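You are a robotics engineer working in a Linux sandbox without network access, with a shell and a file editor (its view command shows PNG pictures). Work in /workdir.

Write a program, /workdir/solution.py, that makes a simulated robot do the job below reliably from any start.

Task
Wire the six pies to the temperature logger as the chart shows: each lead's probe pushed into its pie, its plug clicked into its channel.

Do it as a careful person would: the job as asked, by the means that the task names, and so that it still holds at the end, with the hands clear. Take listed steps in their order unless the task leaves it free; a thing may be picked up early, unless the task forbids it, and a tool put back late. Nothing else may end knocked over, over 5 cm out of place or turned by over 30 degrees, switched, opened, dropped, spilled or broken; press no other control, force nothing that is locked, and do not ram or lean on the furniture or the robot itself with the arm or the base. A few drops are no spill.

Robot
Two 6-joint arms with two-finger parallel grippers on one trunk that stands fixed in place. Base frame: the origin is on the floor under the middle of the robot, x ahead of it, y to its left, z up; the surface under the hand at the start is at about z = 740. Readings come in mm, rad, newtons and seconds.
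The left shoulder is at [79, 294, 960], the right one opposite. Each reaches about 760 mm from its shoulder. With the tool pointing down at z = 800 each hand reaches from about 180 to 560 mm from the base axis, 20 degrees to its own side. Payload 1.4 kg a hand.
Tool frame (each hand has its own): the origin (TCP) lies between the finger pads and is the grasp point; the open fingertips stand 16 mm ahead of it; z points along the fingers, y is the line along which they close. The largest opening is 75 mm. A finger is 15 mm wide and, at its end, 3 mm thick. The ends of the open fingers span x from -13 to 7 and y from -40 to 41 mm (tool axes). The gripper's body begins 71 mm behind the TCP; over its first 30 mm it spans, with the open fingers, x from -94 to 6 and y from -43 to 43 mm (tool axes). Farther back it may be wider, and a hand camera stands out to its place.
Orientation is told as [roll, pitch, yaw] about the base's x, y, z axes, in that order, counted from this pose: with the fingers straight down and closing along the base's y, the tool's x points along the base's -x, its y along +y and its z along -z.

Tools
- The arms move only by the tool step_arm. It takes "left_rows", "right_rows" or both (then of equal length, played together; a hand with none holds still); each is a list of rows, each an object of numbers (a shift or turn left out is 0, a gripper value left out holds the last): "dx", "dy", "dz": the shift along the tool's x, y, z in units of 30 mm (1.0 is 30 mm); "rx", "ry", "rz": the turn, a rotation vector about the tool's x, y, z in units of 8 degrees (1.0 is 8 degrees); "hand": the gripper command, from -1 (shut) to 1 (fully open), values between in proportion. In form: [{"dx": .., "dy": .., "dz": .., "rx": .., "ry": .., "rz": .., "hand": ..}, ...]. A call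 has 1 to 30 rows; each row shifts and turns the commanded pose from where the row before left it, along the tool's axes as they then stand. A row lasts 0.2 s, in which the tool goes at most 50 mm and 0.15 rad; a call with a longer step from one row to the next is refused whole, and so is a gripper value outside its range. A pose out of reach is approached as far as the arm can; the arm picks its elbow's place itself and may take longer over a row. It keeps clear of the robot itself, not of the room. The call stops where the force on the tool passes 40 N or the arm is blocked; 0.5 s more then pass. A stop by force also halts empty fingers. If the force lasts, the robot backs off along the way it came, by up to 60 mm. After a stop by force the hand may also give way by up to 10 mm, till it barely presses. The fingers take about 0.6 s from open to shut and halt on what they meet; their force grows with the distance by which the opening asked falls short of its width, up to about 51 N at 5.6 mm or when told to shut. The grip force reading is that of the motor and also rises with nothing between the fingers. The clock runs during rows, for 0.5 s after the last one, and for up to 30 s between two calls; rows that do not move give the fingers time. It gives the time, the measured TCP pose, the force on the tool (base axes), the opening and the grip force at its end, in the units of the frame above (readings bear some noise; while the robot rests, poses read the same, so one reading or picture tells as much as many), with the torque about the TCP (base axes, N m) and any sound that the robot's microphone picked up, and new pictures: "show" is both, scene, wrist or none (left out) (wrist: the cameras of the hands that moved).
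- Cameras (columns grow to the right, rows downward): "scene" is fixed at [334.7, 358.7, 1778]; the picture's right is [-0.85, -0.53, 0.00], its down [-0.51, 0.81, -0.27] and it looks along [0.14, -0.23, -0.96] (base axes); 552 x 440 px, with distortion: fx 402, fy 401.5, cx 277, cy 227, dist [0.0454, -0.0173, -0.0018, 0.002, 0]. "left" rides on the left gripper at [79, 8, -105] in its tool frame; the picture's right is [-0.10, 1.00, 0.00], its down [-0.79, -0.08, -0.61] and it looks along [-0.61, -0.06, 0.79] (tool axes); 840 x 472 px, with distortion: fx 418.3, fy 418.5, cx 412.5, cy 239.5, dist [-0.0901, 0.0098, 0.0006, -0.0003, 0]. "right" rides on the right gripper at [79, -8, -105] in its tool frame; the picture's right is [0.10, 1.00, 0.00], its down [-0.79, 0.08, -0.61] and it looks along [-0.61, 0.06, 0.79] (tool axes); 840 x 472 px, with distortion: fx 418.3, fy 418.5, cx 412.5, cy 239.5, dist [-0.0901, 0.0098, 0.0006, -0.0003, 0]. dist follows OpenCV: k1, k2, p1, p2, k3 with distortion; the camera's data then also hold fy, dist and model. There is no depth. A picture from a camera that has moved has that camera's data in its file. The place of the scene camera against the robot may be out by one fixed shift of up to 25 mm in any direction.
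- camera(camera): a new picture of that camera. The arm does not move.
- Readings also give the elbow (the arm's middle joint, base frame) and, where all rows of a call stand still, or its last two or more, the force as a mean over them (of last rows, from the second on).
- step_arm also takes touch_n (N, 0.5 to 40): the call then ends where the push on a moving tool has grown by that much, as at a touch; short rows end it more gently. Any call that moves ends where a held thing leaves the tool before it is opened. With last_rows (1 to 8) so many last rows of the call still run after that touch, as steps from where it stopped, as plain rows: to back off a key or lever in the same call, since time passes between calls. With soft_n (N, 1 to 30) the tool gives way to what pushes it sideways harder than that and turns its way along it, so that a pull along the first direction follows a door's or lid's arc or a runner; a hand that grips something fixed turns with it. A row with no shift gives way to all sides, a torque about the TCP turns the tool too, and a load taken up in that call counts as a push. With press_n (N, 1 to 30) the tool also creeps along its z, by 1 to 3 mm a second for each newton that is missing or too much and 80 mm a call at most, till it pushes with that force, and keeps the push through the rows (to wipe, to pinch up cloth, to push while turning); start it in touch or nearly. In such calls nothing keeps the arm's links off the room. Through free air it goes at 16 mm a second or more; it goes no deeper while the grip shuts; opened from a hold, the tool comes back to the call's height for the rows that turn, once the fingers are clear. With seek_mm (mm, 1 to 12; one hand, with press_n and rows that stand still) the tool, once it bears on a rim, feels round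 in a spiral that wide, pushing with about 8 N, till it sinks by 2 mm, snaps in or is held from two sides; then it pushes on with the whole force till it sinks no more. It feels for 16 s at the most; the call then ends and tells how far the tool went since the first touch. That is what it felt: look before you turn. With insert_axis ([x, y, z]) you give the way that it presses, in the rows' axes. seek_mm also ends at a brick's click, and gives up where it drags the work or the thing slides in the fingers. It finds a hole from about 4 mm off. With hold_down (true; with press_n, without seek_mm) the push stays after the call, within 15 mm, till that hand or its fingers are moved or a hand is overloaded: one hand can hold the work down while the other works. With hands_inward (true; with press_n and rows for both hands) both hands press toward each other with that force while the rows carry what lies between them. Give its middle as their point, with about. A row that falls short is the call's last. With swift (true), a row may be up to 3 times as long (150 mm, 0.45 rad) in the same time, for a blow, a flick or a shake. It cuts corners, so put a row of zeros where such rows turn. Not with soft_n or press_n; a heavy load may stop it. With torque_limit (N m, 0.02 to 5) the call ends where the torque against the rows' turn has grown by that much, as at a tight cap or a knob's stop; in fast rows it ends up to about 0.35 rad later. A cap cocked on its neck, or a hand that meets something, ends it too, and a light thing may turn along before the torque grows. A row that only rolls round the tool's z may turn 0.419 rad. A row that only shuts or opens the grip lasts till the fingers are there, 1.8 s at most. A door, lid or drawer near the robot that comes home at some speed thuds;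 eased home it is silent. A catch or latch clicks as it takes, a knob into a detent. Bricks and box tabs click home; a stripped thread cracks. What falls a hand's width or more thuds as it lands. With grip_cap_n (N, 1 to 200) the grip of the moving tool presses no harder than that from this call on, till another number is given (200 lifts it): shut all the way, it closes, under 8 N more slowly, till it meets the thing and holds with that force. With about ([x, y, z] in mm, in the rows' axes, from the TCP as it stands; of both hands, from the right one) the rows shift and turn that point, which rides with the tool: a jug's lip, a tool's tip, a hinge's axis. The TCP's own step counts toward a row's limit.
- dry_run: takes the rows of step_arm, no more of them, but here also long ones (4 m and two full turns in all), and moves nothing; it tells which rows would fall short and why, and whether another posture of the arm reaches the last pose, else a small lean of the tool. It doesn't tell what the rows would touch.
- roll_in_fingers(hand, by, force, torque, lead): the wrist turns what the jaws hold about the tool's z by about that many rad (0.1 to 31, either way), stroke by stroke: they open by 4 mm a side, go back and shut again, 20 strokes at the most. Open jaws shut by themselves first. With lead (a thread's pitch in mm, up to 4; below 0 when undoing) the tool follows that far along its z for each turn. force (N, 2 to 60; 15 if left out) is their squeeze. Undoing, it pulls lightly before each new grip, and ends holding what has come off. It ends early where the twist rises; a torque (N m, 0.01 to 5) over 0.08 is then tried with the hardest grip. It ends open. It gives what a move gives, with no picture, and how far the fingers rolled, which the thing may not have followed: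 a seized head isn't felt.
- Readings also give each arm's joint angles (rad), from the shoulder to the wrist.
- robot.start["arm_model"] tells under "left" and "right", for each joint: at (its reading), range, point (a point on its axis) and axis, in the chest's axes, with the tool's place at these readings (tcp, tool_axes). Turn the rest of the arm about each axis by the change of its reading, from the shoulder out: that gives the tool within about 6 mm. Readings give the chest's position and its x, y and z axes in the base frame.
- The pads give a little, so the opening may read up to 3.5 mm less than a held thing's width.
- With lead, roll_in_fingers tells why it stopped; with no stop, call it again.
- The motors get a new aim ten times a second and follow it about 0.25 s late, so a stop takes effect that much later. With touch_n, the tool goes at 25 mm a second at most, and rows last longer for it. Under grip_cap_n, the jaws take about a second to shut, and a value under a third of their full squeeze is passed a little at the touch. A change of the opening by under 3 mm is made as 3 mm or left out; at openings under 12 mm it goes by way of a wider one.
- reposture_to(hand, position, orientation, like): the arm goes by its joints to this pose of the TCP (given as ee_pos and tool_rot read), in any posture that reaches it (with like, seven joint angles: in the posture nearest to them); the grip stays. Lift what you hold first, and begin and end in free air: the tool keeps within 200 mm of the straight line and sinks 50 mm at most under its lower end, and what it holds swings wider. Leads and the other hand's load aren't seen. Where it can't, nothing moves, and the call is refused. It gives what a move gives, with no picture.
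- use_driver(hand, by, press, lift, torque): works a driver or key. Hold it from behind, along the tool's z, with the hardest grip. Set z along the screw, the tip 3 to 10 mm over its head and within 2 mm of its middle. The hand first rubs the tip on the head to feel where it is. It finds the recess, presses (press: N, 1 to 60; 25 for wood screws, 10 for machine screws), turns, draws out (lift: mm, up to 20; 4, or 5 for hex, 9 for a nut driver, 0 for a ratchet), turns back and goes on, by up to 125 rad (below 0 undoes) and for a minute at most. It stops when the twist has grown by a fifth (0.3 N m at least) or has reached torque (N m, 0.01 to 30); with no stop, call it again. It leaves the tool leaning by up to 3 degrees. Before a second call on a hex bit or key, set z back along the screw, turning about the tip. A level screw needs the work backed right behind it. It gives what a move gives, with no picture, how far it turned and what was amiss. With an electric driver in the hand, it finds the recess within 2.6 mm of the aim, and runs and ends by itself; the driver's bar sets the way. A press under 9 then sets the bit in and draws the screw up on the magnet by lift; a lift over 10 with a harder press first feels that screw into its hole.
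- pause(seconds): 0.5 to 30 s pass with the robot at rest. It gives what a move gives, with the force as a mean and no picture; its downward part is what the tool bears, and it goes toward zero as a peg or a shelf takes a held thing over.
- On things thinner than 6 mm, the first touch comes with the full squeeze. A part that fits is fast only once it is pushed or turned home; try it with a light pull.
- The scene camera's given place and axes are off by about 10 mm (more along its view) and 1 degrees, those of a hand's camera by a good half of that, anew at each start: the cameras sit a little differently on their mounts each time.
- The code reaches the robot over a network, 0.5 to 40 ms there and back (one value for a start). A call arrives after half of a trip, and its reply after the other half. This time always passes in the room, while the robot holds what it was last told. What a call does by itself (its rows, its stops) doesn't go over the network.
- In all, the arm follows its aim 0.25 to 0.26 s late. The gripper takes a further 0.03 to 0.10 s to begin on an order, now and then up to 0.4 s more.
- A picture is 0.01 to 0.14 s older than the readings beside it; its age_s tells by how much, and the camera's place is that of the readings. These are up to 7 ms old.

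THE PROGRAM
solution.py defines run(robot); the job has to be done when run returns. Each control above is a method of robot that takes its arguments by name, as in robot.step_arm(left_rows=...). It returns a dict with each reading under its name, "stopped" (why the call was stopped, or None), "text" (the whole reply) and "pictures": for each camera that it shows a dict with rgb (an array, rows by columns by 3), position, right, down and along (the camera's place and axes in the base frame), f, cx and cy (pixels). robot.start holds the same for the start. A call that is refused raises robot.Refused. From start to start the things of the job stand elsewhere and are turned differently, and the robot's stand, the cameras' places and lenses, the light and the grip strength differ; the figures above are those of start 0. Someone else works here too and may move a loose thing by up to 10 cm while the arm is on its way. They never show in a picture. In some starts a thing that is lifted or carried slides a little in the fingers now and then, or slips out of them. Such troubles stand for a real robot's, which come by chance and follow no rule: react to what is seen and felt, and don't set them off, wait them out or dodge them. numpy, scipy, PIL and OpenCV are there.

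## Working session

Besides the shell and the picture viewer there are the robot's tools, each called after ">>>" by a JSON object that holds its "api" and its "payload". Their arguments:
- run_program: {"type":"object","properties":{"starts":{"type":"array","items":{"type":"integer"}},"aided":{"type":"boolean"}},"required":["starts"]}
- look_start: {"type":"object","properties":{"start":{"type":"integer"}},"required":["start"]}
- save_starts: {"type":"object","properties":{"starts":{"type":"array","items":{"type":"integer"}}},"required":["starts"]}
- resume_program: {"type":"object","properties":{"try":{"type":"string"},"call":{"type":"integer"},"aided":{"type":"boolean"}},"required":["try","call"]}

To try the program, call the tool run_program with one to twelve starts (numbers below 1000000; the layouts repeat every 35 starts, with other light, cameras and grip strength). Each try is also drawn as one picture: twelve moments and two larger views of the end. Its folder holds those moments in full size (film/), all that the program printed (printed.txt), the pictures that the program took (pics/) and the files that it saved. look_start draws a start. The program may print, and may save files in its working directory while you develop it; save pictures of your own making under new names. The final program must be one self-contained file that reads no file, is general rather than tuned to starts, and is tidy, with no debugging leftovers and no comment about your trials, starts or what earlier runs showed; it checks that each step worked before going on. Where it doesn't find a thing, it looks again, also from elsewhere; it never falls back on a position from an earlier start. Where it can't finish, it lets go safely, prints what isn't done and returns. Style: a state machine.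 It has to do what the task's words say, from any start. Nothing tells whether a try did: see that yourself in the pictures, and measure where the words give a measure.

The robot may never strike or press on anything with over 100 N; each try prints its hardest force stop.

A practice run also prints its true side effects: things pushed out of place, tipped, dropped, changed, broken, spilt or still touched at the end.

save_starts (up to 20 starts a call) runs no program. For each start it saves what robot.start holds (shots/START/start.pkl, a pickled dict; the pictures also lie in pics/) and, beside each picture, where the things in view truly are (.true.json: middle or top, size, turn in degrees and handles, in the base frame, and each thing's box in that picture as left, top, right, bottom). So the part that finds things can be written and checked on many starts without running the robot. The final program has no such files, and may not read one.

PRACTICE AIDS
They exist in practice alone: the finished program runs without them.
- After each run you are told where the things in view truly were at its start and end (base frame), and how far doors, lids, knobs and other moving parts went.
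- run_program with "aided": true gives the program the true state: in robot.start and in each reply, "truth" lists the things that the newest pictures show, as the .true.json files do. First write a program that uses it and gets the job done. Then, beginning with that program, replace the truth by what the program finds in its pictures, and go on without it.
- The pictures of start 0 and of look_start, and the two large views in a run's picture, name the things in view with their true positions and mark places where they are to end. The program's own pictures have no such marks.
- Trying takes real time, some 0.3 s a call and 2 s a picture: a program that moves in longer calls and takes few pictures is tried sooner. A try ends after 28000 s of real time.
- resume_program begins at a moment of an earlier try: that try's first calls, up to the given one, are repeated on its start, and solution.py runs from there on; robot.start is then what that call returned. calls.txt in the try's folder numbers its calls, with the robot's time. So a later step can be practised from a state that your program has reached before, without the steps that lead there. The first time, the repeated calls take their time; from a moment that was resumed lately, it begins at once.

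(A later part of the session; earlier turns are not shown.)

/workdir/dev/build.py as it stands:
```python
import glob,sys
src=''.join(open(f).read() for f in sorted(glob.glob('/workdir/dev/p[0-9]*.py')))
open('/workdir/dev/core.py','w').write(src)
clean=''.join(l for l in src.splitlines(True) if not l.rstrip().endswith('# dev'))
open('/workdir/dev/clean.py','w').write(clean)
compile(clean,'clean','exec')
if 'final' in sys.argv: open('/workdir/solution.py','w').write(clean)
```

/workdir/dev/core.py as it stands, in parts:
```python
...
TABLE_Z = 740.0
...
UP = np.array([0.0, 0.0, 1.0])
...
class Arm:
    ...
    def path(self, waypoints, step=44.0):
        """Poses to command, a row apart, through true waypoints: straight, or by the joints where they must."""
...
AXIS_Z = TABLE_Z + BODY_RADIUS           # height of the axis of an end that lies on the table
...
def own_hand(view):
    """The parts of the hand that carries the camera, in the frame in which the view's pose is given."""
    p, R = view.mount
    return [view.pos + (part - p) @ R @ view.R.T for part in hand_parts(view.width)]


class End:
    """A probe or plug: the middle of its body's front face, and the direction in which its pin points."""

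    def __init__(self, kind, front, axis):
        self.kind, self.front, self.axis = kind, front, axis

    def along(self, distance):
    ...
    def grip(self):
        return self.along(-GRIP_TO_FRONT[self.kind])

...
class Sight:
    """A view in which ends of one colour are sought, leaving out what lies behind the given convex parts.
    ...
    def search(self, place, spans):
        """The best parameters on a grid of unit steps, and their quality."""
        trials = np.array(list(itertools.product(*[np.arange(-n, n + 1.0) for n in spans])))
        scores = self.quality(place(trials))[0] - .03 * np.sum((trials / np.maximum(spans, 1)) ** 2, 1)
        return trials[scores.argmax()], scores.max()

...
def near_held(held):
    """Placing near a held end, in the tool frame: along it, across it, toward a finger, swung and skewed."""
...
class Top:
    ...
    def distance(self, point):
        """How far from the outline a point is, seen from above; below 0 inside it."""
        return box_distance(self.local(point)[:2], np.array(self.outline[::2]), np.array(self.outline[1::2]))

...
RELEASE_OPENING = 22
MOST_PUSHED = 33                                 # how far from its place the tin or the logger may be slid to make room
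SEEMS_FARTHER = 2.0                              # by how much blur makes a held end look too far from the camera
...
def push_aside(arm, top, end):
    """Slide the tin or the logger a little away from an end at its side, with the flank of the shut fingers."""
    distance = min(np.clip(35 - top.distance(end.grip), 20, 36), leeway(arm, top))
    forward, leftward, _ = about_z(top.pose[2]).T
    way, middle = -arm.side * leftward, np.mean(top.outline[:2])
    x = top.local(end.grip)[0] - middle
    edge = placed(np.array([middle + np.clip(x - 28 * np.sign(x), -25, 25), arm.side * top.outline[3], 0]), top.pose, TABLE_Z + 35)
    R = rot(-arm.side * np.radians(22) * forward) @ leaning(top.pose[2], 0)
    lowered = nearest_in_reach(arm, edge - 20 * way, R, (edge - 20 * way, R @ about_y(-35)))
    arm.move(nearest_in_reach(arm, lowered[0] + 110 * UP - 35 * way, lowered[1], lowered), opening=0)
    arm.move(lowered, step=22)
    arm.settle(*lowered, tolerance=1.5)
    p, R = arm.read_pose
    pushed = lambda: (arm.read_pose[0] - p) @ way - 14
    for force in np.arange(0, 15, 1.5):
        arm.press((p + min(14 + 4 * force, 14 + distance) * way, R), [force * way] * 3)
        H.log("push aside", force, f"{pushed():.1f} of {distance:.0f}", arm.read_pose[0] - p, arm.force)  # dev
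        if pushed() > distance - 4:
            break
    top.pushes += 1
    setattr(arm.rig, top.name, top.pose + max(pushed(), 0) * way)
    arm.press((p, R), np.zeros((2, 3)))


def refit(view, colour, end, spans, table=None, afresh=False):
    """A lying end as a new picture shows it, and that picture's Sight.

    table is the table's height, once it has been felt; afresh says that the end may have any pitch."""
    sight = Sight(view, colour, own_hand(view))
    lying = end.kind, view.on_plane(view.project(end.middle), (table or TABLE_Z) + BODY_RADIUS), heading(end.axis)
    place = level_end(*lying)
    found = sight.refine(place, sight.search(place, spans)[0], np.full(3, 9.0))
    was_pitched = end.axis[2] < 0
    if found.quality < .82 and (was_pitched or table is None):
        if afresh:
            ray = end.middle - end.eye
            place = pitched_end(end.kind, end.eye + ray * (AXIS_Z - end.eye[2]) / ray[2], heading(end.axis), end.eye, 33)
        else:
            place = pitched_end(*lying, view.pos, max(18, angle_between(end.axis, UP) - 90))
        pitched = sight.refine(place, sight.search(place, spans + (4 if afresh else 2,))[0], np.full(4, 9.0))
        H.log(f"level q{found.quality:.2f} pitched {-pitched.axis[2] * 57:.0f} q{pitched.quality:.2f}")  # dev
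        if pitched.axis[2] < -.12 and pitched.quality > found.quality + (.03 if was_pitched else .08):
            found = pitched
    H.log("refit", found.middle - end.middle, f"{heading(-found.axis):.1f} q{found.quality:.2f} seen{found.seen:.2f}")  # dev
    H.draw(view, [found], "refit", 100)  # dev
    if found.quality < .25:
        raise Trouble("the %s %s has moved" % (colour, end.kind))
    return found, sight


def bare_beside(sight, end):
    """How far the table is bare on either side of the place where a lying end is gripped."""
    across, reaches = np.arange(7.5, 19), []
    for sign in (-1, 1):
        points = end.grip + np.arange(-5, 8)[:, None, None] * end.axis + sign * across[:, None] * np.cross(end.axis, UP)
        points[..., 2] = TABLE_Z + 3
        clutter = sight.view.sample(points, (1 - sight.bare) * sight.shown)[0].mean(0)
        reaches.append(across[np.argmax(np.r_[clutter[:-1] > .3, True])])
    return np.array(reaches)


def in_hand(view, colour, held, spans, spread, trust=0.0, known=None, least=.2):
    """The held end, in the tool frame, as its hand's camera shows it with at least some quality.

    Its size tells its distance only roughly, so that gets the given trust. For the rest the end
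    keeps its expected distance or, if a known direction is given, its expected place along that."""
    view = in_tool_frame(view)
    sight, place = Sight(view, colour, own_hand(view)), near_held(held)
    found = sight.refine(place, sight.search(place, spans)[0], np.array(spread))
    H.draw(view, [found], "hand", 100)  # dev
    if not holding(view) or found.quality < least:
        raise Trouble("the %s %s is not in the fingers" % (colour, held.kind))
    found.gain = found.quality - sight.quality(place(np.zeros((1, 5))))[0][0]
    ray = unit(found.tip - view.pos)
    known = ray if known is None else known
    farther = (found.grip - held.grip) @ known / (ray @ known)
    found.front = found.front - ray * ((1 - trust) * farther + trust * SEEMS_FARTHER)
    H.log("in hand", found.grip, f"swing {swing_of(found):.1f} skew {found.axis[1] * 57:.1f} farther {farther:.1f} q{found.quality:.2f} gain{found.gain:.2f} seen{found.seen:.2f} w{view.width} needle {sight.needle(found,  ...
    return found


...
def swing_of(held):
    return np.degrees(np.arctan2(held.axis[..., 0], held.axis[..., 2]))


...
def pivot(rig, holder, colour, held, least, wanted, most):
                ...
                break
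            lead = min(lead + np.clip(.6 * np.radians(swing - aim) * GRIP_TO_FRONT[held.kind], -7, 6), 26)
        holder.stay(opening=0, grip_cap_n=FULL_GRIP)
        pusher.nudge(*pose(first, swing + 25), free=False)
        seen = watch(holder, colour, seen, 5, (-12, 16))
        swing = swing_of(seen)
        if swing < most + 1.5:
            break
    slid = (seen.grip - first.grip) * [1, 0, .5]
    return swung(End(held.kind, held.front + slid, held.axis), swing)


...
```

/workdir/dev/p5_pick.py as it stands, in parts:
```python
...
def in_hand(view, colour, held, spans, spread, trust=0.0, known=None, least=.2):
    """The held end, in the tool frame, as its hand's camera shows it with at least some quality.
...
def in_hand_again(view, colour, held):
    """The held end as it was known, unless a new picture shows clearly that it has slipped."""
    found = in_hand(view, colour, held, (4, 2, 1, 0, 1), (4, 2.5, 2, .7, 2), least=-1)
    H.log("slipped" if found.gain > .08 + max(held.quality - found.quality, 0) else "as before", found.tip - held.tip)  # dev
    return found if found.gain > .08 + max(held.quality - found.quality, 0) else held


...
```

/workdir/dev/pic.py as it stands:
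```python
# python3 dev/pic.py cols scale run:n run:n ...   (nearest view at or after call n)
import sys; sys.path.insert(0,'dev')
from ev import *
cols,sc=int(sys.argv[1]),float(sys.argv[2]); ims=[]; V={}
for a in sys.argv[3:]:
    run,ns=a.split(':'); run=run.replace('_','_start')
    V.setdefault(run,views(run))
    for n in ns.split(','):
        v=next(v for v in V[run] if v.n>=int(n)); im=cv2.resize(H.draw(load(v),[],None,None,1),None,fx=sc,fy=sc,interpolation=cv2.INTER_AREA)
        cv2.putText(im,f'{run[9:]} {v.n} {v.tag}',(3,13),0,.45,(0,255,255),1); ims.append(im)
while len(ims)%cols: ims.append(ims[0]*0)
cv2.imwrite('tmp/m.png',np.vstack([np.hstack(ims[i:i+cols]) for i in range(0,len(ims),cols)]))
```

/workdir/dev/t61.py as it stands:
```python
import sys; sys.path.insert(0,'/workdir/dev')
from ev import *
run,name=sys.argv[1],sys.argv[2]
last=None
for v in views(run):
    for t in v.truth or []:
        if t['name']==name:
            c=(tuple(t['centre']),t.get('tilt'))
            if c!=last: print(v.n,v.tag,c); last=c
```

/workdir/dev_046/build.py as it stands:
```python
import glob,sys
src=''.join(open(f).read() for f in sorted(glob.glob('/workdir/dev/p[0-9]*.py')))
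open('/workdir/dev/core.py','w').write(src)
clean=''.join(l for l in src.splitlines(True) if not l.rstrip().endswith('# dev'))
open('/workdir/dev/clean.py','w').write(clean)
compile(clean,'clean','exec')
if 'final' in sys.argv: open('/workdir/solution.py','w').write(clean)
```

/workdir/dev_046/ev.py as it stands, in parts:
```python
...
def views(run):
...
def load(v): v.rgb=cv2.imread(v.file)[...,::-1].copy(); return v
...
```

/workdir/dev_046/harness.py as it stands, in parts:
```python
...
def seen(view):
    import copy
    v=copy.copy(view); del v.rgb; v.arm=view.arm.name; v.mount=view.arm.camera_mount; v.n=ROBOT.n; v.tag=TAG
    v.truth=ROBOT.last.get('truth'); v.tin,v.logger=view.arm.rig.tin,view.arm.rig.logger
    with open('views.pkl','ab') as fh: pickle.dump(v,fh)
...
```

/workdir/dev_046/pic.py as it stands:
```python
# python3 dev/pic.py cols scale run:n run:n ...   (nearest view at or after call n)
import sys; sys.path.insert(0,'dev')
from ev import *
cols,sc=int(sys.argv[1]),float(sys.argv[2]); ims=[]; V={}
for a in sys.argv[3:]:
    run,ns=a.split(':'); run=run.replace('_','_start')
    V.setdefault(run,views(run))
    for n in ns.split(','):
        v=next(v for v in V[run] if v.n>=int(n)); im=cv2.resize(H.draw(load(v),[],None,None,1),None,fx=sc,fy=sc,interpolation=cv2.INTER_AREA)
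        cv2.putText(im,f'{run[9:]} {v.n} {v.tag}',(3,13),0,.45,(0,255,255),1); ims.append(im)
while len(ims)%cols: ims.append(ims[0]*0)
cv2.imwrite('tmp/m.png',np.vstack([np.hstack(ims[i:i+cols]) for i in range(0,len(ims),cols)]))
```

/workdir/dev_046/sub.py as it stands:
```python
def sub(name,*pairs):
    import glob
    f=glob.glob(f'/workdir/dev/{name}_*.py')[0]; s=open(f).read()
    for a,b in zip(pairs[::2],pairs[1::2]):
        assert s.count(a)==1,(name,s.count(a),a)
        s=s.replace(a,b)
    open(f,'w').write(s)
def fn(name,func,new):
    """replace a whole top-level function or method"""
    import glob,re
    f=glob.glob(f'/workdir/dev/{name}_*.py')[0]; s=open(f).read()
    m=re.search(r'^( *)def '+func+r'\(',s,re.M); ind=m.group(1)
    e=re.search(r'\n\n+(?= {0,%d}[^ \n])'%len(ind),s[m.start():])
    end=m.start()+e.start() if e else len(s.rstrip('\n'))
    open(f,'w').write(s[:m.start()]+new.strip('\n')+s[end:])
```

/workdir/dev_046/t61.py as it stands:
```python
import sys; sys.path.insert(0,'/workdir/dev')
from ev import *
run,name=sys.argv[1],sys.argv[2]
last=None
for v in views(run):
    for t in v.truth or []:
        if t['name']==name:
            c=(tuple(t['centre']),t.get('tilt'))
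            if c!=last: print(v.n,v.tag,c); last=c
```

View /workdir/tmp/m.png

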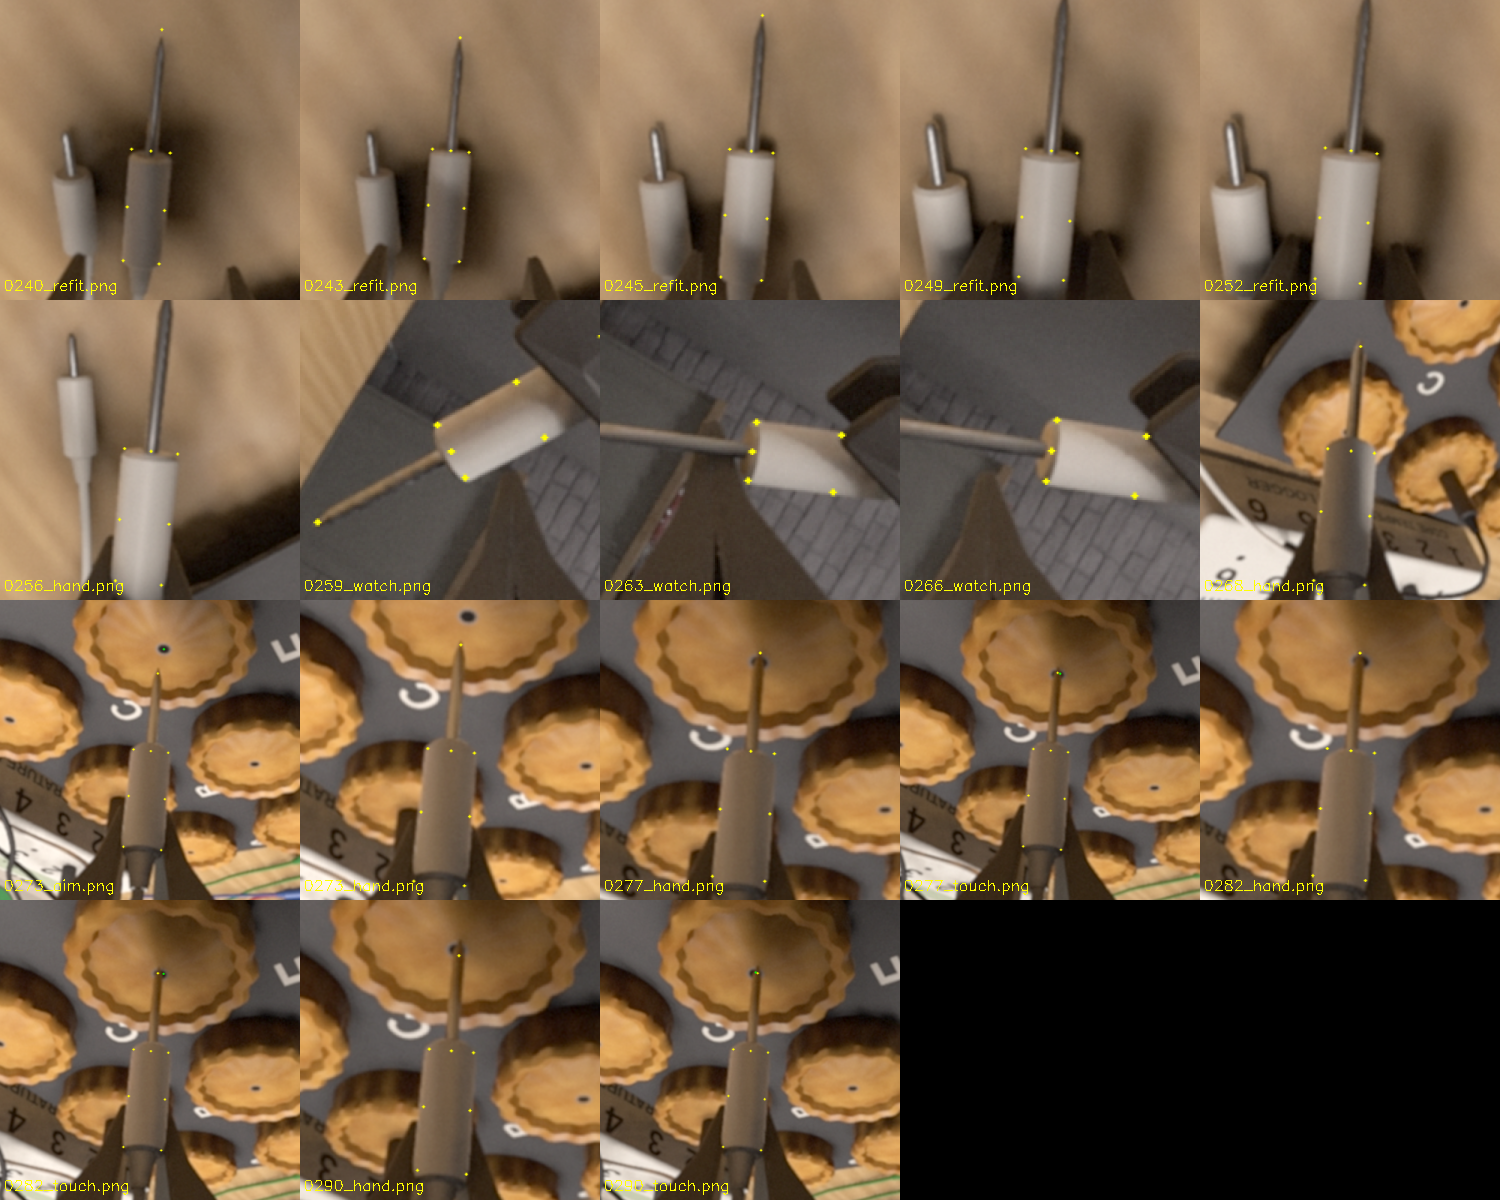

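```bash
cd /workdir && awk -F'[][ ]' '$2>=270 && $2<=440' runs/054_start538/log.txt | grep  "touch\|stir\|sink\|caught\|brush\|stance\|holes" | cut -c1-120 | head -60; python3 dev/t61.py 054_start538 "white probe" | sed -n '1,40p' | tr '\n' ';' | sed 's/white_probe_//g; s/\.0//g'
```

```text
[271 263] holes 5 {2: [-0.4, -0.4], 3: [-0.7, -1.5], 4: [-0.4, -1.3], 5: [-0.1, -0.9]}
[273 264] holes 5 {2: [0.0, 0.1], 3: [-0.5, 0.1], 4: [-0.2, -0.3], 5: [0.1, -0.3]}
[277 268] touch 0 miss 0.3 0.9 seen True depth 3.6 by reading [-1.9  1.   3.6] [0.  0.6 0.7]
[277 268] brush 3.6
[282 275] touch 1 miss -0.0 1.9 seen True depth 3.8 by reading [-2.3  2.5  3.8] [0.7 1.3 3.8]
[284 277] stir 4.1 [ 2.1 -2.2 -0.4] [ 0.6 -1.6  5.1]
[286 278] sink 4.4 [0.3 0.8 6.8]
[290 282] touch 2 miss -0.3 -0.7 seen True depth 3.9 by reading [-2.4  2.4  3.9] [-0.3  0.3  3.4]
[292 284] stir 4.2 [ 3.2 -2.4 -0.5] [-0.5 -2.7  4.5]
[294 286] sink 4.4 [-0.4 -0.4  6.7]
[298 289] holes 5 {2: [2.7, -2.6], 3: [2.7, -3.2], 4: [2.6, -3.1]}
[298 289] touch 3 miss 2.7 -0.7 seen True depth 3.9 by reading [-1.   2.7  3.9] [1.6 2.9 4.9]
[300 292] stir 4.7 [ 1.   1.4 -0.7] [-1.1 -1.4  4.7]
[302 293] sink 5.0 [-0.3 -0.1  5.9]
[304 294] caught 14.5 [-11.4   9.    1.1] [ 1.3 -1.   2.3]
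[308 298] touch 4 miss -1.4 1.9 seen True depth 5.0 by reading [-4.   1.2  5. ] [-1.3  0.2  4.2]
[310 299] sink 5.4 [ 0.  -0.8  5.5]
[312 300] caught 14.0 [-10.9   8.8   0.9] [0.8 1.7 1.4]
[316 303] holes 5 {2: [0.7, -1.7], 3: [0.8, -2.6], 4: [0.9, -2.4]}
[316 303] touch 5 miss 5.4 -1.6 seen True depth 4.6 by reading [1.  0.2 4.6] [0.1 0.4 3.1]
[318 306] stir 5.1 [ 4.2 -2.  -0.4] [-0.6 -2.6  2.2]
[320 307] sink 5.4 [-1.2 -1.2  5.7]
[322 308] caught 8.3 [-6.2  5.7  0.7] [-0.7 -1.9 -0.5]
[324 309] caught 26.4 [ 13.  -12.7  -0.2] [-0.3  0.1  0.8]
[328 313] holes 5 {2: [2.1, -2.7], 3: [2.1, -4.0], 4: [2.0, -3.5]}
[328 313] touch 6 miss 9.6 -1.1 seen True depth 5.3 by reading [4.6 2.1 5.3] [-1.1  0.8  5. ]
[330 314] sink 5.8 [-0.3  1.7  5.5]
[332 315] caught 12.6 [-10.1   7.6   0.3] [-1.1 -1.6  0.4]
[336 319] touch 7 miss -4.4 2.3 seen True depth 5.7 by reading [-8.4  2.   5.7] [-0.3  1.4  3.4]
[337 320] stance [71.5  0. ] merit 0.90
[340 322] holes 5 {2: [-2.5, -1.9], 3: [-2.2, -4.5], 4: [-1.9, -3.3]}
[342 323] holes 5 {2: [-0.2, -0.7], 3: [-0.3, -1.6], 4: [-0.2, -1.4], 5: [-0.3, -1.1]}
[346 327] holes 5 {2: [0.7, -2.3], 3: [1.1, -3.3], 4: [1.1, -2.8]}
[346 327] touch 0 miss 6.2 -2.6 seen True depth 5.3 by reading [ 1.2 -1.   5.3] [-0.6 -0.2  0.3]
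[346 327] brush 0.0
[351 334] holes 5 {2: [-0.9, -1.8], 3: [-0.7, -4.1], 4: [-0.5, -2.9]}
[351 334] touch 1 miss -0.7 0.9 seen True depth 0.6 by reading [-5.9  1.   5.8] [-1.3 -2.7  2.3]
[353 336] stir 0.3 [-1.  -0.3  0.3] [-0.5 -1.4  2.2]
[357 340] holes 5 {2: [-0.7, -3.1], 3: [0.2, -4.7], 4: [0.2, -3.8]}
[357 340] touch 2 miss 1.2 -1.0 seen True depth 0.6 by reading [-3.3 -0.   5.9] [-0.1  1.6  3.2]
[359 342] stir 0.9 [ 1.7 -1.1 -0.1] [0.3 0.  3.1]
[363 346] touch 3 miss -0.6 2.5 seen True depth 0.3 by reading [-5.2  2.4  5.6] [-1.5 -0.4  3.1]
[367 350] touch 4 miss 0.3 -3.7 seen True depth 0.4 by reading [-4.3 -0.9  6. ] [-0.4 -0.4  1.7]
[371 354] holes 5 {2: [-0.8, -0.9], 3: [-0.9, -1.9], 4: [-0.6, -1.6]}
[371 354] touch 5 miss 7.6 0.9 seen True depth 0.0 by reading [0.9 0.7 6.1] [0.8 0.6 1.7]
[373 356] stir 0.5 [-0.6  1.   0. ] [1.8 2.4 4. ]
[377 360] holes 5 {2: [-0.6, -1.6], 3: [-0.3, -2.4], 4: [-0.2, -2.1]}
[377 360] touch 6 miss 9.0 -2.2 seen True depth 0.4 by reading [ 2.5 -1.8  6.4] [0.1 0.6 1.2]
[379 362] stir 1.0 [-0.1  0.8 -0.3] [-0.4 -0.6  1.7]
[383 366] holes 5 {2: [0.2, -2.6], 3: [1.0, -2.9], 4: [0.8, -2.7], 5: [-0.4, -2.2]}
[383 366] touch 7 miss -3.9 2.4 seen True depth 0.4 by reading [-9.1  2.5  6.4] [0.4 0.7 1.4]
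[384 367] stance [91.5  0. ] merit 0.80
[387 369] holes 5 {0: [-3.9, -5.4], 5: [-2.3, -2.2]}
[389 370] holes 5 {0: [-2.5, -3.2], 2: [-1.6, -0.9], 5: [-1.2, -1.2]}
[393 374] holes 5 {0: [-0.8, -4.4], 2: [-0.6, -2.2], 5: [0.0, -2.1]}
[393 374] touch 0 miss 7.4 -4.9 seen True depth 6.0 by reading [ 1.6 -3.5  6. ] [0.8 0.6 3.7]
[393 374] brush 0.0
[398 381] holes 5 {0: [0.4, -4.3], 2: [0.2, -2.5]}
[398 381] touch 1 miss 1.0 -1.1 seen True depth 0.0 by reading [-4.1  0.8  6. ] [-0.3 -1.2  1.6]
[400 384] stir 0.3 [-0.5 -0.2 -0.3] [-0.9 -0.7  4.8]
3 survey ((290, -163, 746), 90);85 black_probe_swing ((290, -162, 746), 90);99 black_probe_hover ((290, -165, 746), 90);175 black_plug_lift ((292, -168, 746), 90);178 black_plug_swing ((290, -165, 746), 90);194 black_plug_hover ((345, -110, 752), 74);256 lift ((343, -113, 842), 74);259 swing ((312, -108, 925), 57);263 swing ((322, -98, 917), 25);271 hover ((298, 7, 865), 3);273 enter ((301, 4, 846), 3);277 enter ((302, 8, 830), 3);282 enter ((303, 8, 830), 3);290 enter ((302, 8, 830), 4);298 enter ((300, 6, 830), 5);308 enter ((303, 8, 830), 7);316 enter ((298, 4, 830), 8);328 enter ((296, 1, 829), 10);336 enter ((306, 9, 829), 12);340 hover ((302, 2, 867), 11);342 enter ((301, 0, 846), 11);346 enter ((299, 2, 829), 12);351 enter ((304, 8, 829), 12);357 enter ((302, 6, 829), 12);363 enter ((304, 7, 829), 12);367 enter ((301, 7, 829), 12);371 enter ((302, 1, 829), 13);377 enter ((299, 1, 829), 14);383 enter ((306, 12, 829), 14);387 hover ((306, 0, 868), 12);389 enter ((302, 0, 849), 12);393 enter ((299, 0, 829), 13);398 enter ((303, 7, 829), 13);404 enter ((304, 8, 829), 13);410 enter ((301, 6, 829), 14);416 enter ((302, 8, 829), 14);422 enter ((304, 4, 829), 14);428 enter ((304, 3, 829), 15);436 enter ((303, 11, 828), 17);442 recover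 ((298, 7, 847), 17);
```

```bash
cd /workdir && python3 - <<'E'
import re,glob
for f in sorted(glob.glob('runs/054*/log.txt')+glob.glob('runs/046*/log.txt')):
    cur=None; seq=[]; out=[]
    for l in open(f):
        if 'STATE' in l:
            if cur and seq: out.append((cur,seq))
            m=re.search(r'STATE (\w+_probe)_push',l); cur=m and m.group(1); seq=[]
        m=re.search(r'\] press (\S+) depth (\S+) .*\] (\d+) (\S+) (True|False)',l)
        if m and cur: seq.append((float(m.group(1)),float(m.group(2)),m.group(3),m.group(5)))
    print(f[5:17],'first depths',[round(s[0][1]) for c,s in out])
    for c,s in out:
        if len(s)>1 and s[1][1]<18: print('    ',c,' '.join(f'{a:.0f}:{b:.0f}' for a,b,n,sn in s)[:230])
E
```

```text
046_start491 first depths [20, 18, 20, 21, 12, 9]
     blue_probe 8:12 12:13 16:20 20:30 20:36 24:41 10:35 4:34
     red_probe 8:9 12:10 16:11 20:14 20:33 4:33
046_start492 first depths [16, 16, 12, 22, 14, 18]
     purple_probe 8:12 12:14 16:20 20:27 20:35 24:40 10:34 4:33
046_start493 first depths [12, 7, 11, 17, 14, 13]
     black_probe 8:12 12:15 16:16 20:19 20:34 24:39 10:33 4:32
     white_probe 8:7 12:7 16:9 20:11 20:39 4:43
     purple_probe 8:11 12:12 16:13 20:19 20:36 10:36 4:34
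     blue_probe 8:14 12:15 16:16 20:18 20:35 10:34 4:33
     red_probe 8:13 12:14 16:15 20:18 20:35 24:41 10:36 4:34
046_start494 first depths [21, 16, 19, 18, 12, 20]
046_start497 first depths [19, 8, 20, 18, 14, 18]
     white_probe 8:8 12:8 16:9 20:10
     blue_probe 8:14 12:16 16:20 20:31 20:36 24:41 10:35 4:33
046_start501 first depths [20, 18, 19, 18, 19, 16]
046_start508 first depths [17, 15, 14, 19, 18, 19]
     purple_probe 8:14 12:16 16:22 20:33 20:38 24:44 10:37 4:35
046_start511 first depths [21, 18, 20, 20, 19, 16]
046_start512 first depths [11, 16, 11, 18, 19, 15]
     black_probe 8:11 12:17 16:22 20:33 24:39 10:33 4:32
     purple_probe 8:11 12:17 16:20 20:28 20:32 24:36 10:32 4:30
046_start516 first depths [13, 17, 18, 13, 20, 17]
     black_probe 8:13 12:14 16:20 20:34 24:41 10:33 4:32
046_start519 first depths [18, 19, 16, 20, 14, 19]
     blue_probe 8:14 12:17 16:26 20:33 24:38 10:32 4:31
046_start522 first depths [20, 17, 20, 20, 19, 19]
054_start525 first depths [19, 20, 20, 15, 19]
054_start528 first depths [12, 18, 18, 20, 19, 12]
     black_probe 8:12 12:12 11:18 16:22 20:34 24:39 10:33 4:31
     red_probe 8:12 12:18 11:19 16:30 20:35 24:39 10:33 4:32
054_start531 first depths [20, 19, 19, 18, 18, 15]
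054_start532 first depths [18, 21, 17, 12, 24, 15]
     green_probe 8:12 12:18 11:18 16:29 20:35 24:40 10:34 4:32
054_start536 first depths [15, 18, 18, 15, 11, 11]
     black_probe 8:15 12:16 11:17 11:17 11:18 16:26 20:35 24:41 10:34 4:32
     blue_probe 8:11 12:12 11:12 11:12 11:13 11:17 11:18 11:18 16:28 20:34 24:40 10:33 4:32
     red_probe 8:11 12:12 11:12 11:12 11:12 11:14 11:15 11:16 11:16 11:16 11:17 11:17 11:17 11:17 11:18 11:18 11:18 11:18 11:18 11:18 16:22 20:27 20:37 24:40 10:36 4:35
054_start538 first depths [20, 13, 18, 3, 14, 12]
     white_probe 8:13 12:17 11:20 16:29 20:36 24:42 10:34 4:33
     green_probe 8:3 12:4 11:4 11:4 11:4 11:4
     red_probe 8:12 12:15 11:17 11:18 11:20 16:27 20:34 24:37 10:34 4:33
054_start544 first depths [18, 19, 15, 18, 16, 16]
     purple_probe 8:15 12:16 11:18 11:19 16:30 20:34 24:39 10:32 4:31
     blue_probe 8:16 12:16 11:17 11:24 16:32 20:36 8:31 4:30
054_start547 first depths [12, 17, 14, 21, 15, 20]
     black_probe 8:12 12:18 11:19 16:27 20:35 24:40 10:34 4:33
     blue_probe 8:15 12:16 11:19 16:23 20:35 24:38 10:34 4:32
054_start553 first depths [19, 17, 17, 18, 12, 17]
     blue_probe 8:12 12:18 11:20 16:29 20:36 24:41 10:34 4:32
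054_start556 first depths [20, 20, 8, 10, 20, 18]
     purple_probe 8:8 12:8 11:8 11:13 11:21 16:22 20:23 20:36 24:43 10:36 4:35
     green_probe 8:10 12:12 11:16 11:20 16:31 20:37 24:42 10:34 4:32
054_start557 first depths [19, 13, 18, 16, 13, 13]
     red_probe 8:13 12:16 11:17 11:17 11:22 16:32 20:34 8:31 4:30
054_start592 first depths [20, 17, 19, 13, 16, 17]
     green_probe 8:13 12:14 11:14 11:14 11:19 16:31 20:38 24:43 10:35 4:33
```

```bash
cd /workdir && python3 - <<'E'
import re,glob,numpy as np
rows=[]
for f in sorted(glob.glob('runs/054*/log.txt')+glob.glob('runs/046*/log.txt')):
    cur=None
    for l in open(f):
        if 'STATE' in l:
            m=re.search(r'STATE (\w+)_swing',l); cur=m and m.group(1); w=None
        if cur and '] watch' in l and w is None: w=[float(x) for x in re.search(r'watch \[(.*?)\]',l).group(1).split()]+[float(re.search(r'swing (\S+)',l).group(1))]
        if cur and '] in hand' in l:
            g=[float(x) for x in re.search(r'hand \[(.*?)\]',l).group(1).split()]
            rows.append((f[5:17],cur,w,g,float(re.search(r'farther (\S+)',l).group(1)),float(re.search(r' w([\d.]+)',l).group(1))))
W=np.array([r[2] for r in rows]); F=np.array([r[4] for r in rows]); G=np.array([r[3] for r in rows]); Wd=np.array([r[5] for r in rows])
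P=[0,1,5,25,50,75,95,99,100]
print(len(rows)); print('watch z',np.percentile(W[:,2],P).round(1)); print('watch x',np.percentile(W[:,0],P).round(1)); print('farther',np.percentile(F,P).round(1)); print('grip z',np.percentile(G[:,2],P).round(1)); print('width',np.percentile(Wd,P))
print(np.corrcoef(W[:,2],F)[0,1])
for r in sorted(rows,key=lambda r:r[3][2])[:10]: print(r)
for r in sorted(rows,key=lambda r:r[2][2])[:6]: print(r)
E
```

```text
290
watch z [-2.2  0.9  3.8  7.5  9.1 10.2 12.3 13.7 15. ]
watch x [-5.6 -4.9 -3.4 -1.2  0.4  2.3  5.2  7.5  8.8]
farther [-12.6  -6.9  -3.    1.2   3.1   4.4   6.8   8.    9.7]
grip z [ 1.3  5.5  6.9  8.8  9.7 10.3 11.7 13.3 15.8]
width [ 9.9   10.2   10.2   10.3   10.4   10.5   10.6   10.711 10.8  ]
0.5490731225998732
('054_start538', 'white_probe', [4.8, 1.1, -2.2, 74.7], [4.3, 0.3, 1.3], -12.6, 9.9)
('054_start532', 'red_probe', [-3.3, 0.6, 12.6, 90.0], [3.1, -0.1, 5.4], -4.1, 10.4)
('054_start553', 'white_plug', [1.1, 0.4, 5.8, 84.9], [1.9, -0.1, 5.4], -6.9, 10.2)
('054_start544', 'white_plug', [-3.0, -0.0, 4.8, 79.3], [-1.1, 0.2, 5.5], -1.1, 10.5)
('046_start516', 'red_plug', [2.2, 0.1, -2.2, 73.8], [-0.6, -0.5, 5.6], -7.9, 10.4)
('054_start531', 'blue_plug', [-0.5, 0.7, 8.8, 103.9], [3.1, -0.6, 5.8], -7.2, 10.3)
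('054_start544', 'blue_probe', [0.5, -0.0, 7.1, 88.9], [1.7, 0.1, 6.0], -3.9, 10.5)
('054_start544', 'red_probe', [0.3, -0.2, 7.6, 89.1], [2.3, 0.0, 6.0], -5.1, 10.5)
('054_start532', 'white_plug', [-0.8, -0.1, 10.7, 89.3], [1.5, 0.2, 6.2], -3.8, 10.4)
('054_start553', 'black_plug', [5.7, 0.4, 0.5, 79.7], [3.1, 0.2, 6.4], -4.4, 10.2)
('046_start516', 'red_plug', [2.2, 0.1, -2.2, 73.8], [-0.6, -0.5, 5.6], -7.9, 10.4)
('054_start538', 'white_probe', [4.8, 1.1, -2.2, 74.7], [4.3, 0.3, 1.3], -12.6, 9.9)
('054_start553', 'black_plug', [5.7, 0.4, 0.5, 79.7], [3.1, 0.2, 6.4], -4.4, 10.2)
('046_start491', 'black_plug', [5.4, 0.0, 0.9, 79.3], [1.5, 0.4, 7.7], -2.1, 10.3)
('054_start531', 'black_plug', [3.4, 0.6, 1.3, 73.4], [3.5, 0.3, 6.9], -5.2, 10.3)
('054_start528', 'blue_plug', [3.7, -0.5, 1.6, 75.0], [-0.0, -0.5, 8.4], 0.4, 10.2)
```

```bash
cd /workdir && python3 - <<'E'
import re,glob,numpy as np
for f in sorted(glob.glob('runs/054*/log.txt')):
    seq=[]; name=None
    for l in open(f):
        m=re.search(r'STATE (\w+)_approach \S+ (.*)',l)
        if m: name=m.group(1); seq=[m.group(2).split()[-1]]
        if not name: continue
        m=re.search(r'level q(\S+) pitched (\S+) q(\S+)',l)
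        if m: seq.append(f'{m.group(1)[1:]}/{m.group(3)[1:]}@{m.group(2)}')
        if 'landing' in l: seq.append('|')
        m=re.search(r'lifted (\S+)',l)
        if m: seq.append('T'+m.group(1))
        m=re.search(r'\] watch \[(.*?)\] swing (\S+)',l)
        if m:
            if float(m.group(2))<84 or abs(float(seq[0])-90)>5: print(f[14:17],name,*seq,'-> z',m.group(1).split()[2],'sw',m.group(2))
            name=None
E
```

```text
525 black_plug 74 .59/.61@10 | .66/.65@11 T0.0 -> z 2.6 sw 67.5
525 white_plug 80 .67/.86@10 | .73/.91@9 .70/.83@9 T3.8 -> z 10.3 sw 81.1
525 blue_plug 84 .81/.81@4 | T0.0 -> z 6.6 sw 83.9
528 black_plug 82 .78/.78@5 | T0.0 -> z 4.6 sw 82.0
528 white_plug 74 .71/.87@16 | .71/.84@12 .78/.75@14 T0.0 -> z 2.3 sw 75.5
528 blue_plug 78 | T0.0 -> z 1.6 sw 75.0
531 black_plug 75 .79/.74@11 | .80/.80@4 T0.0 -> z 1.3 sw 73.4
531 blue_plug 74 .79/.88@14 | .65/.92@15 .68/.94@9 T3.7 -> z 8.8 sw 103.9
531 red_plug 83 | T0.0 -> z 5.6 sw 81.2
532 black_plug 82 .68/.75@11 | .59/.72@11 .59/.65@7 T3.0 -> z 9.8 sw 82.9
536 black_plug 79 | .81/.81@10 T0.0 -> z 6.5 sw 76.8
536 white_plug 84 .81/.80@8 | .66/.68@8 T0.0 -> z 6.9 sw 83.0
536 blue_plug 83 .81/.81@1 | .81/.80@6 T0.0 T0.0 -> z 7.8 sw 83.5
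538 white_probe 74 .39/.52@18 .51/.72@18 | .64/.83@16 .69/.65@13 T0.0 T0.0 -> z -2.2 sw 74.7
538 white_probe 82 .67/.72@8 | .66/.76@8 .55/.61@5 T0.0 T0.0 T0.0 -> z 8.4 sw 86.0
538 blue_plug 74 | T0.0 -> z 3. sw 75.9
544 black_plug 84 .76/.76@3 | .71/.75@6 T0.0 -> z 5.8 sw 82.8
544 white_plug 78 .75/.92@13 | .70/.75@13 T0.0 T0.0 -> z 4.8 sw 79.3
547 blue_probe 90 .80/.44@29 | .72/.52@14 T0.0 -> z 10.8 sw 79.9
553 black_plug 72 .80/.82@16 | .71/.77@19 T0.0 T0.0 -> z 0.5 sw 79.7
556 black_plug 84 | .70/.73@3 T0.0 -> z 6.2 sw 100.4
556 white_plug 77 .70/.92@12 | .67/.89@12 .73/.84@12 T5.2 -> z 9.5 sw 76.8
557 red_plug 49 .60/.86@36 | .48/.92@38 -> z 7.8 sw 88.6
592 red_plug 46 .60/.83@39 | .50/.83@40 -> z 8.9 sw 78.2
```

```bash
cd /workdir && cp -r dev dev_054 && python3 - <<'E'
import sys; sys.path.insert(0,'/workdir/dev')
from sub import *
sub('p3','''    def __init__(self, kind, front, axis):
        self.kind, self.front, self.axis = kind, front, axis
''','''    seeming = 0.0        # if it is held: how far from its place it seems to be in the hand's pictures
    pitchedness = 0.0    # if it lies with its rear up: by how much that fits its picture better than lying level

    def __init__(self, kind, front, axis):
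        self.kind, self.front, self.axis = kind, front, axis
''')
sub('p5','''        if pitched.axis[2] < -.12 and pitched.quality > found.quality + (.03 if was_pitched else .08):
            found = pitched
''','''        pitched.pitchedness = pitched.quality - found.quality + .7 * end.pitchedness
        if pitched.axis[2] < -.12 and pitched.pitchedness > .07:
            found = pitched
''',
'''    sight, place = Sight(view, colour, own_hand(view)), near_held(held)
''','''    sight, place = Sight(view, colour, own_hand(view)), near_held(End(held.kind, held.front + held.seeming, held.axis))
''',
'''    found.front = found.front - ray * ((1 - trust) * farther + trust * SEEMS_FARTHER)
''','''    found.seeming = ray * ((1 - trust) * farther + trust * SEEMS_FARTHER)
    found.front = found.front - found.seeming
''',
'MOST_PUSHED = 33 ','MOST_PUSHED = 44 ',
'np.clip(35 - top.distance(end.grip), 20, 36)','np.clip(38 - top.distance(end.grip), 20, 44)',
'points[..., 2] = TABLE_Z + 3','points[..., 2] = AXIS_Z - 1')
sub('p6','''    slid = (seen.grip - first.grip) * [1, 0, .5]
''','''    deeper = min(first.grip[2] - held.grip[2] + 4, 0)        # by more than the two arms disagree
    slid = (seen.grip - first.grip) * [1, 0, .5] + deeper * UP
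''')
E
python3 dev/build.py; ls runs/054_start538/ck | head -20 | tr '\n' ' '; sed -n '/^def state/,$p' dev/harness.py; cat tmp/stub_resume.py
```

```text
1010_green_probe_hover.pkl 1013_green_probe_enter.pkl 1063_green_probe_hover.pkl 1066_green_probe_enter.pkl 1111_green_probe_push.pkl 1127_green_probe_recover.pkl 1129_green_probe_regrip.pkl 1136_green_probe_retreat.pkl 1145_blue_probe_seek.pkl 1145_choose.pkl 1149_blue_probe_approach.pkl 1152_blue_probe_pick.pkl 1160_blue_probe_lift.pkl 1162_blue_probe_swing.pkl 1178_blue_probe_hover.pkl 1181_blue_probe_enter.pkl 1202_blue_probe_push.pkl 1217_blue_probe_release.pkl 1222_blue_plug_seek.pkl 1222_choose.pkl def state(job):
    global TAG
    t=job.task; TAG=f"{t.colour}_{t.kind}_{job.state}" if t and job.state!='choose' else job.state
    tr=t and ROBOT.truth.get(f'{t.colour} {t.kind}')
    log('STATE',TAG,f'cpu{time.process_time():.0f}',*((tr['centre'],tr.get('tilt')) if tr and job.state in('choose','approach','recover') else ()))
    if job.state!='survey':
        os.makedirs('ck',exist_ok=True); pickle.dump(job,open(f'ck/{ROBOT.n}_{TAG}.pkl','wb'))
    if STOP and STOP(job): job.state='finish'
import sys,os,glob,re; sys.path.insert(0,'/workdir/dev')
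from core import *
import harness as H
RUN,TAG='040','*_seek'
H.STOP=lambda job: job.state in ('hover',) or sum(t.failures for t in job.tasks)>=F0+2
def run(robot):
    global F0
    st=re.search(r'start(\d+)',os.getcwd())[1]
    best=min(glob.glob(f'/workdir/runs/{RUN}_start{st}/ck/{TAG}.pkl'),key=lambda f:abs(H.pickle.load(open(f,'rb')).rig.robot.t-robot.start['t']))
    job=H.load(best.split('runs/')[1],robot); F0=sum(t.failures for t in job.tasks)
    for top in job.rig.tops: top.pushed=getattr(top,'pushed',0.)
    job.run()
```

```bash
cd /workdir && sed -i 's/pitched.pitchedness > .07/pitched.pitchedness > .06/' dev/p5_pick.py && python3 dev/build.py && cat > dev/t72.py <<'E'
# replay in_hand_again over the enter views
import sys; sys.path.insert(0,'dev')
from ev import *
import re,core
H.log=lambda *a:None; draw=H.draw; H.draw=lambda *a,**k:None
def one(run):
    vs=views(run); out=[]
    for i,v in enumerate(vs[:-1]):
        if v.tag.endswith('_swing') and vs[i+1].tag.endswith('_hover'):
            f=glob.glob(f'runs/{run}/ck/{v.n}_*_hover.pkl')
            if not f: continue
            job=pickle.load(open(f[0],'rb')); c=job.task.colour
            held=in_hand(load(v),c,job.held,(2,1,1,0,1),(4,2.5,2,.05,2),least=-1); h0=held; ev=[]; n=0; tl=[]
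            for w in vs[i+1:]:
                if not w.tag.endswith(('hover','enter')): break
                if w.tag.endswith('enter'):
                    try: new=in_hand_again(load(w),c,held)
                    except Trouble: break
                    n+=1; tl+=[t.get('tilt') for t in w.truth or [] if t['name']==f'{c} {held.kind}']
                    if new is not held: ev.append((w.n,(new.tip-h0.tip).round(1).tolist(),round(swing_of(new)-swing_of(h0),1),round(new.gain,2),round(new.quality,2)))
                    held=new; del w.rgb
            out.append((run,v.tag,n,round(h0.quality,2),ev,tl[:1]+tl[-1:]))
    return out
if __name__=='__main__':
    from multiprocessing import Pool
    R=sum(Pool(2).map(one,[r[5:] for a in sys.argv[1:] for r in sorted(glob.glob(f'runs/{a}*'))]),[])
    print(len(R),sum(r[2] for r in R),sum(len(r[4]) for r in R))
    for r in R:
        if r[4]: print(*r)
E
time python3 dev/t72.py 054 | sed 's/np.float[0-9]*//g' | cut -c1-330
```

```text
146 638 25
054_start525 green_plug_swing 27 0.76 [(676, [-1.0, -0.1, 0.4], (-1.4), (0.11), (0.73)), (740, [-1.4, -0.2, 0.3], (-1.3), (0.09), (0.78))] [3, 6]
054_start525 green_plug_swing 27 0.8 [(986, [-1.6, -0.1, 0.6], (-2.0), (0.16), (0.73)), (1044, [-2.0, -0.0, 0.4], (-1.8), (0.09), (0.77))] [3, 4]
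054_start525 blue_plug_swing 21 0.61 [(1432, [-0.1, -0.7, -0.4], (0.7), (0.15), (0.61))] [6, 8]
054_start528 black_probe_swing 3 0.66 [(108, [0.2, 0.4, -1.3], (1.6), (0.09), (0.8))] [1, 2]
054_start528 black_plug_swing 13 0.73 [(200, [0.0, 0.4, 2.1], (-3.4), (0.12), (0.84)), (218, [-0.5, 0.4, 0.4], (-1.0), (0.17), (0.85))] [4, 2]
054_start531 blue_plug_swing 3 0.71 [(849, [0.5, 1.8, -2.0], (3.6), (0.23), (0.65))] [2, 1]
054_start532 black_plug_swing 18 0.77 [(288, [-0.6, 0.1, -0.1], (-0.1), (0.09), (0.84))] [4, 7]
054_start532 green_probe_swing 3 0.66 [(949, [-1.6, -0.4, 1.1], (-1.8), (0.15), (0.77))] [3, 1]
054_start532 blue_plug_swing 3 0.56 [(1115, [-1.8, -0.1, -0.4], (-0.6), (0.22), (0.76))] [2, 1]
054_start536 green_plug_swing 3 0.68 [(594, [-2.1, -0.2, -0.1], (-1.6), (0.25), (0.84))] [1, 1]
054_start536 blue_plug_swing 3 0.63 [(852, [-2.3, -0.2, 2.0], (-5.3), (0.13), (0.79))] [3, 4]
054_start544 purple_plug_swing 4 0.68 [(491, [-0.7, -0.0, 0.0], (-0.5), (0.13), (0.77))] [3, 3]
054_start544 green_probe_swing 3 0.8 [(737, [0.2, 0.1, -1.4], (1.7), (0.08), (0.87))] [0, 0]
054_start544 blue_plug_swing 3 0.62 [(891, [-0.2, 2.1, 0.6], (-1.1), (0.25), (0.75)), (895, [-1.0, 2.1, -0.1], (-0.5), (0.11), (0.77))] [3, 1]
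054_start544 red_plug_swing 18 0.78 [(1103, [-2.4, -0.4, 1.9], (-5.2), (0.09), (0.81)), (1113, [-1.6, -2.2, 2.6], (-6.0), (0.16), (0.8))] [1, 6]
054_start547 blue_plug_swing 3 0.65 [(881, [-0.1, -0.3, 0.0], (-0.1), (0.12), (0.69))] [4, 3]
054_start556 blue_plug_swing 3 0.6 [(937, [0.1, 1.9, -1.0], (1.8), (0.24), (0.77))] [4, 2]
054_start557 blue_plug_swing 3 0.67 [(829, [-2.1, -0.4, 1.8], (-4.7), (0.11), (0.77))] [2, 0]
054_start557 red_plug_swing 3 0.6 [(994, [-1.6, -0.1, 0.0], (-1.1), (0.2), (0.86))] [1, 1]
054_start592 blue_plug_swing 5 0.6 [(793, [-0.1, 0.1, -0.9], (1.4), (0.13), (0.85))] [2, 3]
real	0m27.357s
user	0m41.481s
sys	0m7.865s
```

```bash
cd /workdir && python3 - <<'E'
import re,glob,numpy as np
for f in sorted(glob.glob('runs/054*/log.txt')+glob.glob('runs/046*/log.txt')):
    cur=None; seq=[]
    for l in open(f):
        if 'STATE' in l:
            if cur and (len(seq)>3 or any('?' in s for s in seq)): print(f[5:17],cur,n0,*seq)
            m=re.search(r'\[(\d+) .*STATE (\w+)_enter',l); cur=m and m.group(2); n0=m and m.group(1); seq=[]
        m=re.search(r'touch \d miss (\S+) (\S+) seen (\w+) depth (\S+)',l)
        if m and cur: seq.append(f'{float(m.group(1)):.0f},{float(m.group(2)):.0f}' if m.group(3)=='True' else '?')
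E
```

```text
046_start491 black_probe 103 -6,-3 -1,3 2,-2 -0,0
046_start491 blue_plug 822 ? ?
046_start492 blue_probe 738 -8,-2 ?
046_start492 blue_plug 815 ? ? ?
046_start492 red_plug 974 -4,0 ?
046_start493 black_plug 192 -14,2 ? ? ? -10,-3 ? ? ?
046_start493 white_probe 302 -7,0 -0,2 -0,-3 1,2 2,-2 2,-0 4,-1 2,1
046_start493 blue_plug 919 -4,-2 ?
046_start493 red_plug 1084 -8,0 ? ? ?
046_start494 blue_probe 790 -8,-1 7,-0 -7,-0 4,-1
046_start494 blue_plug 878 -6,-2 ?
046_start494 red_plug 1035 ? ?
046_start497 black_plug 181 4,-1 4,-2 2,-2 11,0
046_start497 white_probe 273 14,-1 5,1 2,1 3,3 -0,-2
046_start497 blue_probe 912 ? ? ?
046_start497 blue_plug 1001 -6,-4 ?
046_start497 red_plug 1162 -5,-0 ? ?
046_start501 blue_plug 797 -4,-2 -1,1 ?
046_start501 red_plug 950 -6,-2 ?
046_start508 green_plug 587 -8,-2 ?
046_start508 blue_plug 829 ? ? ? ? ? ? ? ?
046_start508 blue_plug 945 -6,-1 ?
046_start508 red_plug 1108 ? ? ? ?
046_start511 blue_plug 816 -7,-2 ? ? ? ? ? ? 3,0
046_start511 red_plug 1018 ? ? ? ? ? ? ?
046_start512 green_plug 662 -7,0 ?
046_start512 green_probe 742 -6,-3 -1,1 ?
046_start512 blue_plug 923 -5,-0 ?
046_start512 red_plug 1146 ? ? ?
046_start516 black_plug 190 -5,-1 ?
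046_start516 blue_plug 819 -8,-2 ?
046_start516 red_plug 987 ? ?
046_start519 blue_plug 811 ? ? ?
046_start519 red_plug 969 -6,-7 2,3 ?
046_start522 black_plug 177 -4,2 ?
046_start522 blue_plug 797 -1,0 ? ?
054_start525 green_plug 569 ? ? ? ? ? ? ? ?
054_start525 green_plug 641 ? ? ? ? ? ? ? ?
054_start525 green_plug 713 ? ? ? ? ? ? ? ?
054_start525 green_plug 853 ? ? ? ? ? ? ? ?
054_start525 green_plug 927 ? ? ? ? ? ? ? ?
054_start525 green_plug 999 ? ? ? ? ? ? ? ?
054_start525 blue_plug 1301 ? ? ? ? ? ? ? ?
054_start525 blue_plug 1359 ? ? 1,4 ? ? ? ? ?
054_start525 blue_plug 1421 ? ?
054_start528 black_plug 183 ? ? ? ? ? ? ? ?
054_start528 black_plug 236 ? -7,-1 ?
054_start528 white_plug 392 ? ? ? ? ? ? ? ?
054_start528 white_plug 459 ? ? ? ? ? ? ? ?
054_start528 blue_plug 986 ? ? ?
054_start528 red_plug 1164 -9,-1 10,3 6,-3 -10,-1 -4,0 9,3 2,-5 -5,1
054_start531 green_plug 558 -2,-2 ?
054_start531 blue_plug 847 -10,0 ?
054_start531 red_plug 1000 ? 1,-1
054_start532 black_plug 192 ? ? ? ? ? ? ? ?
054_start532 black_plug 249 ? ? ? ? ? ? ? ?
054_start532 black_plug 444 ? ? ?
054_start532 purple_plug 703 -7,-2 ?
054_start532 blue_plug 1109 -12,-4 ?
054_start532 red_plug 1260 -7,-2 ?
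054_start536 blue_plug 841 -5,-2 ?
054_start536 red_plug 1044 -7,-1 ?
054_start538 black_probe 99 -7,-3 1,1 1,-2 1,1 1,0
054_start538 white_probe 271 0,1 -0,2 -0,-1 3,-1 -1,2 5,-2 10,-1 -4,2
054_start538 white_probe 340 6,-3 -1,1 1,-1 -1,2 0,-4 8,1 9,-2 -4,2
054_start538 white_probe 387 7,-5 1,-1 -0,2 2,-2 -0,-2 5,-0 5,0 -1,2
054_start538 white_plug 592 ? 5,0
054_start538 purple_plug 669 -8,-1 ?
054_start538 green_plug 831 -5,-2 ?
054_start538 green_probe 960 -2,-2 2,0 2,0 2,-1 -2,1 4,-1 7,-2 -2,1
054_start538 green_probe 1013 -8,-3 ? ? ? ? ? ? ?
054_start538 green_probe 1066 -7,-2 -2,0 -0,0 2,0 -2,-0 10,1
054_start538 blue_plug 1258 -1,0 ? -2,-0 2,1
054_start544 red_plug 1044 ? ? ? ? ? ? ? ?
054_start544 red_plug 1111 ? ? ? ? ? ? ? ?
054_start547 blue_plug 879 ? ?
054_start553 green_plug 565 -6,-2 ?
054_start553 red_plug 991 ? ?
054_start556 white_probe 247 -10,1 2,-0 2,2 3,-2 9,0
054_start556 purple_probe 544 -7,-1 -0,-0 1,-0 1,3 -0,-3 2,0 6,0 -3,1
054_start556 purple_probe 591 -5,-4 -1,2 ? ? -0,-3 ? 6,3 0,-0
054_start556 green_plug 709 -8,-1 ?
054_start556 blue_plug 935 ? ?
054_start556 red_plug 1089 -5,-0 ?
054_start557 blue_plug 818 -5,-2 ?
054_start557 red_plug 992 ? -1,0
054_start592 blue_probe 712 ? ?
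054_start592 blue_plug 791 ? ? ? ?
054_start592 red_plug 960 -4,-2 ?
```

```bash
cd /workdir && python3 dev/pic.py 3 0.62 054_544:1050,1117 046_508:835,1114 046_511:1024 046_512:1152 054_528:189,398 054_532:198 054_592:797 054_553:997 054_528:1170
```

```text
(no output)
```

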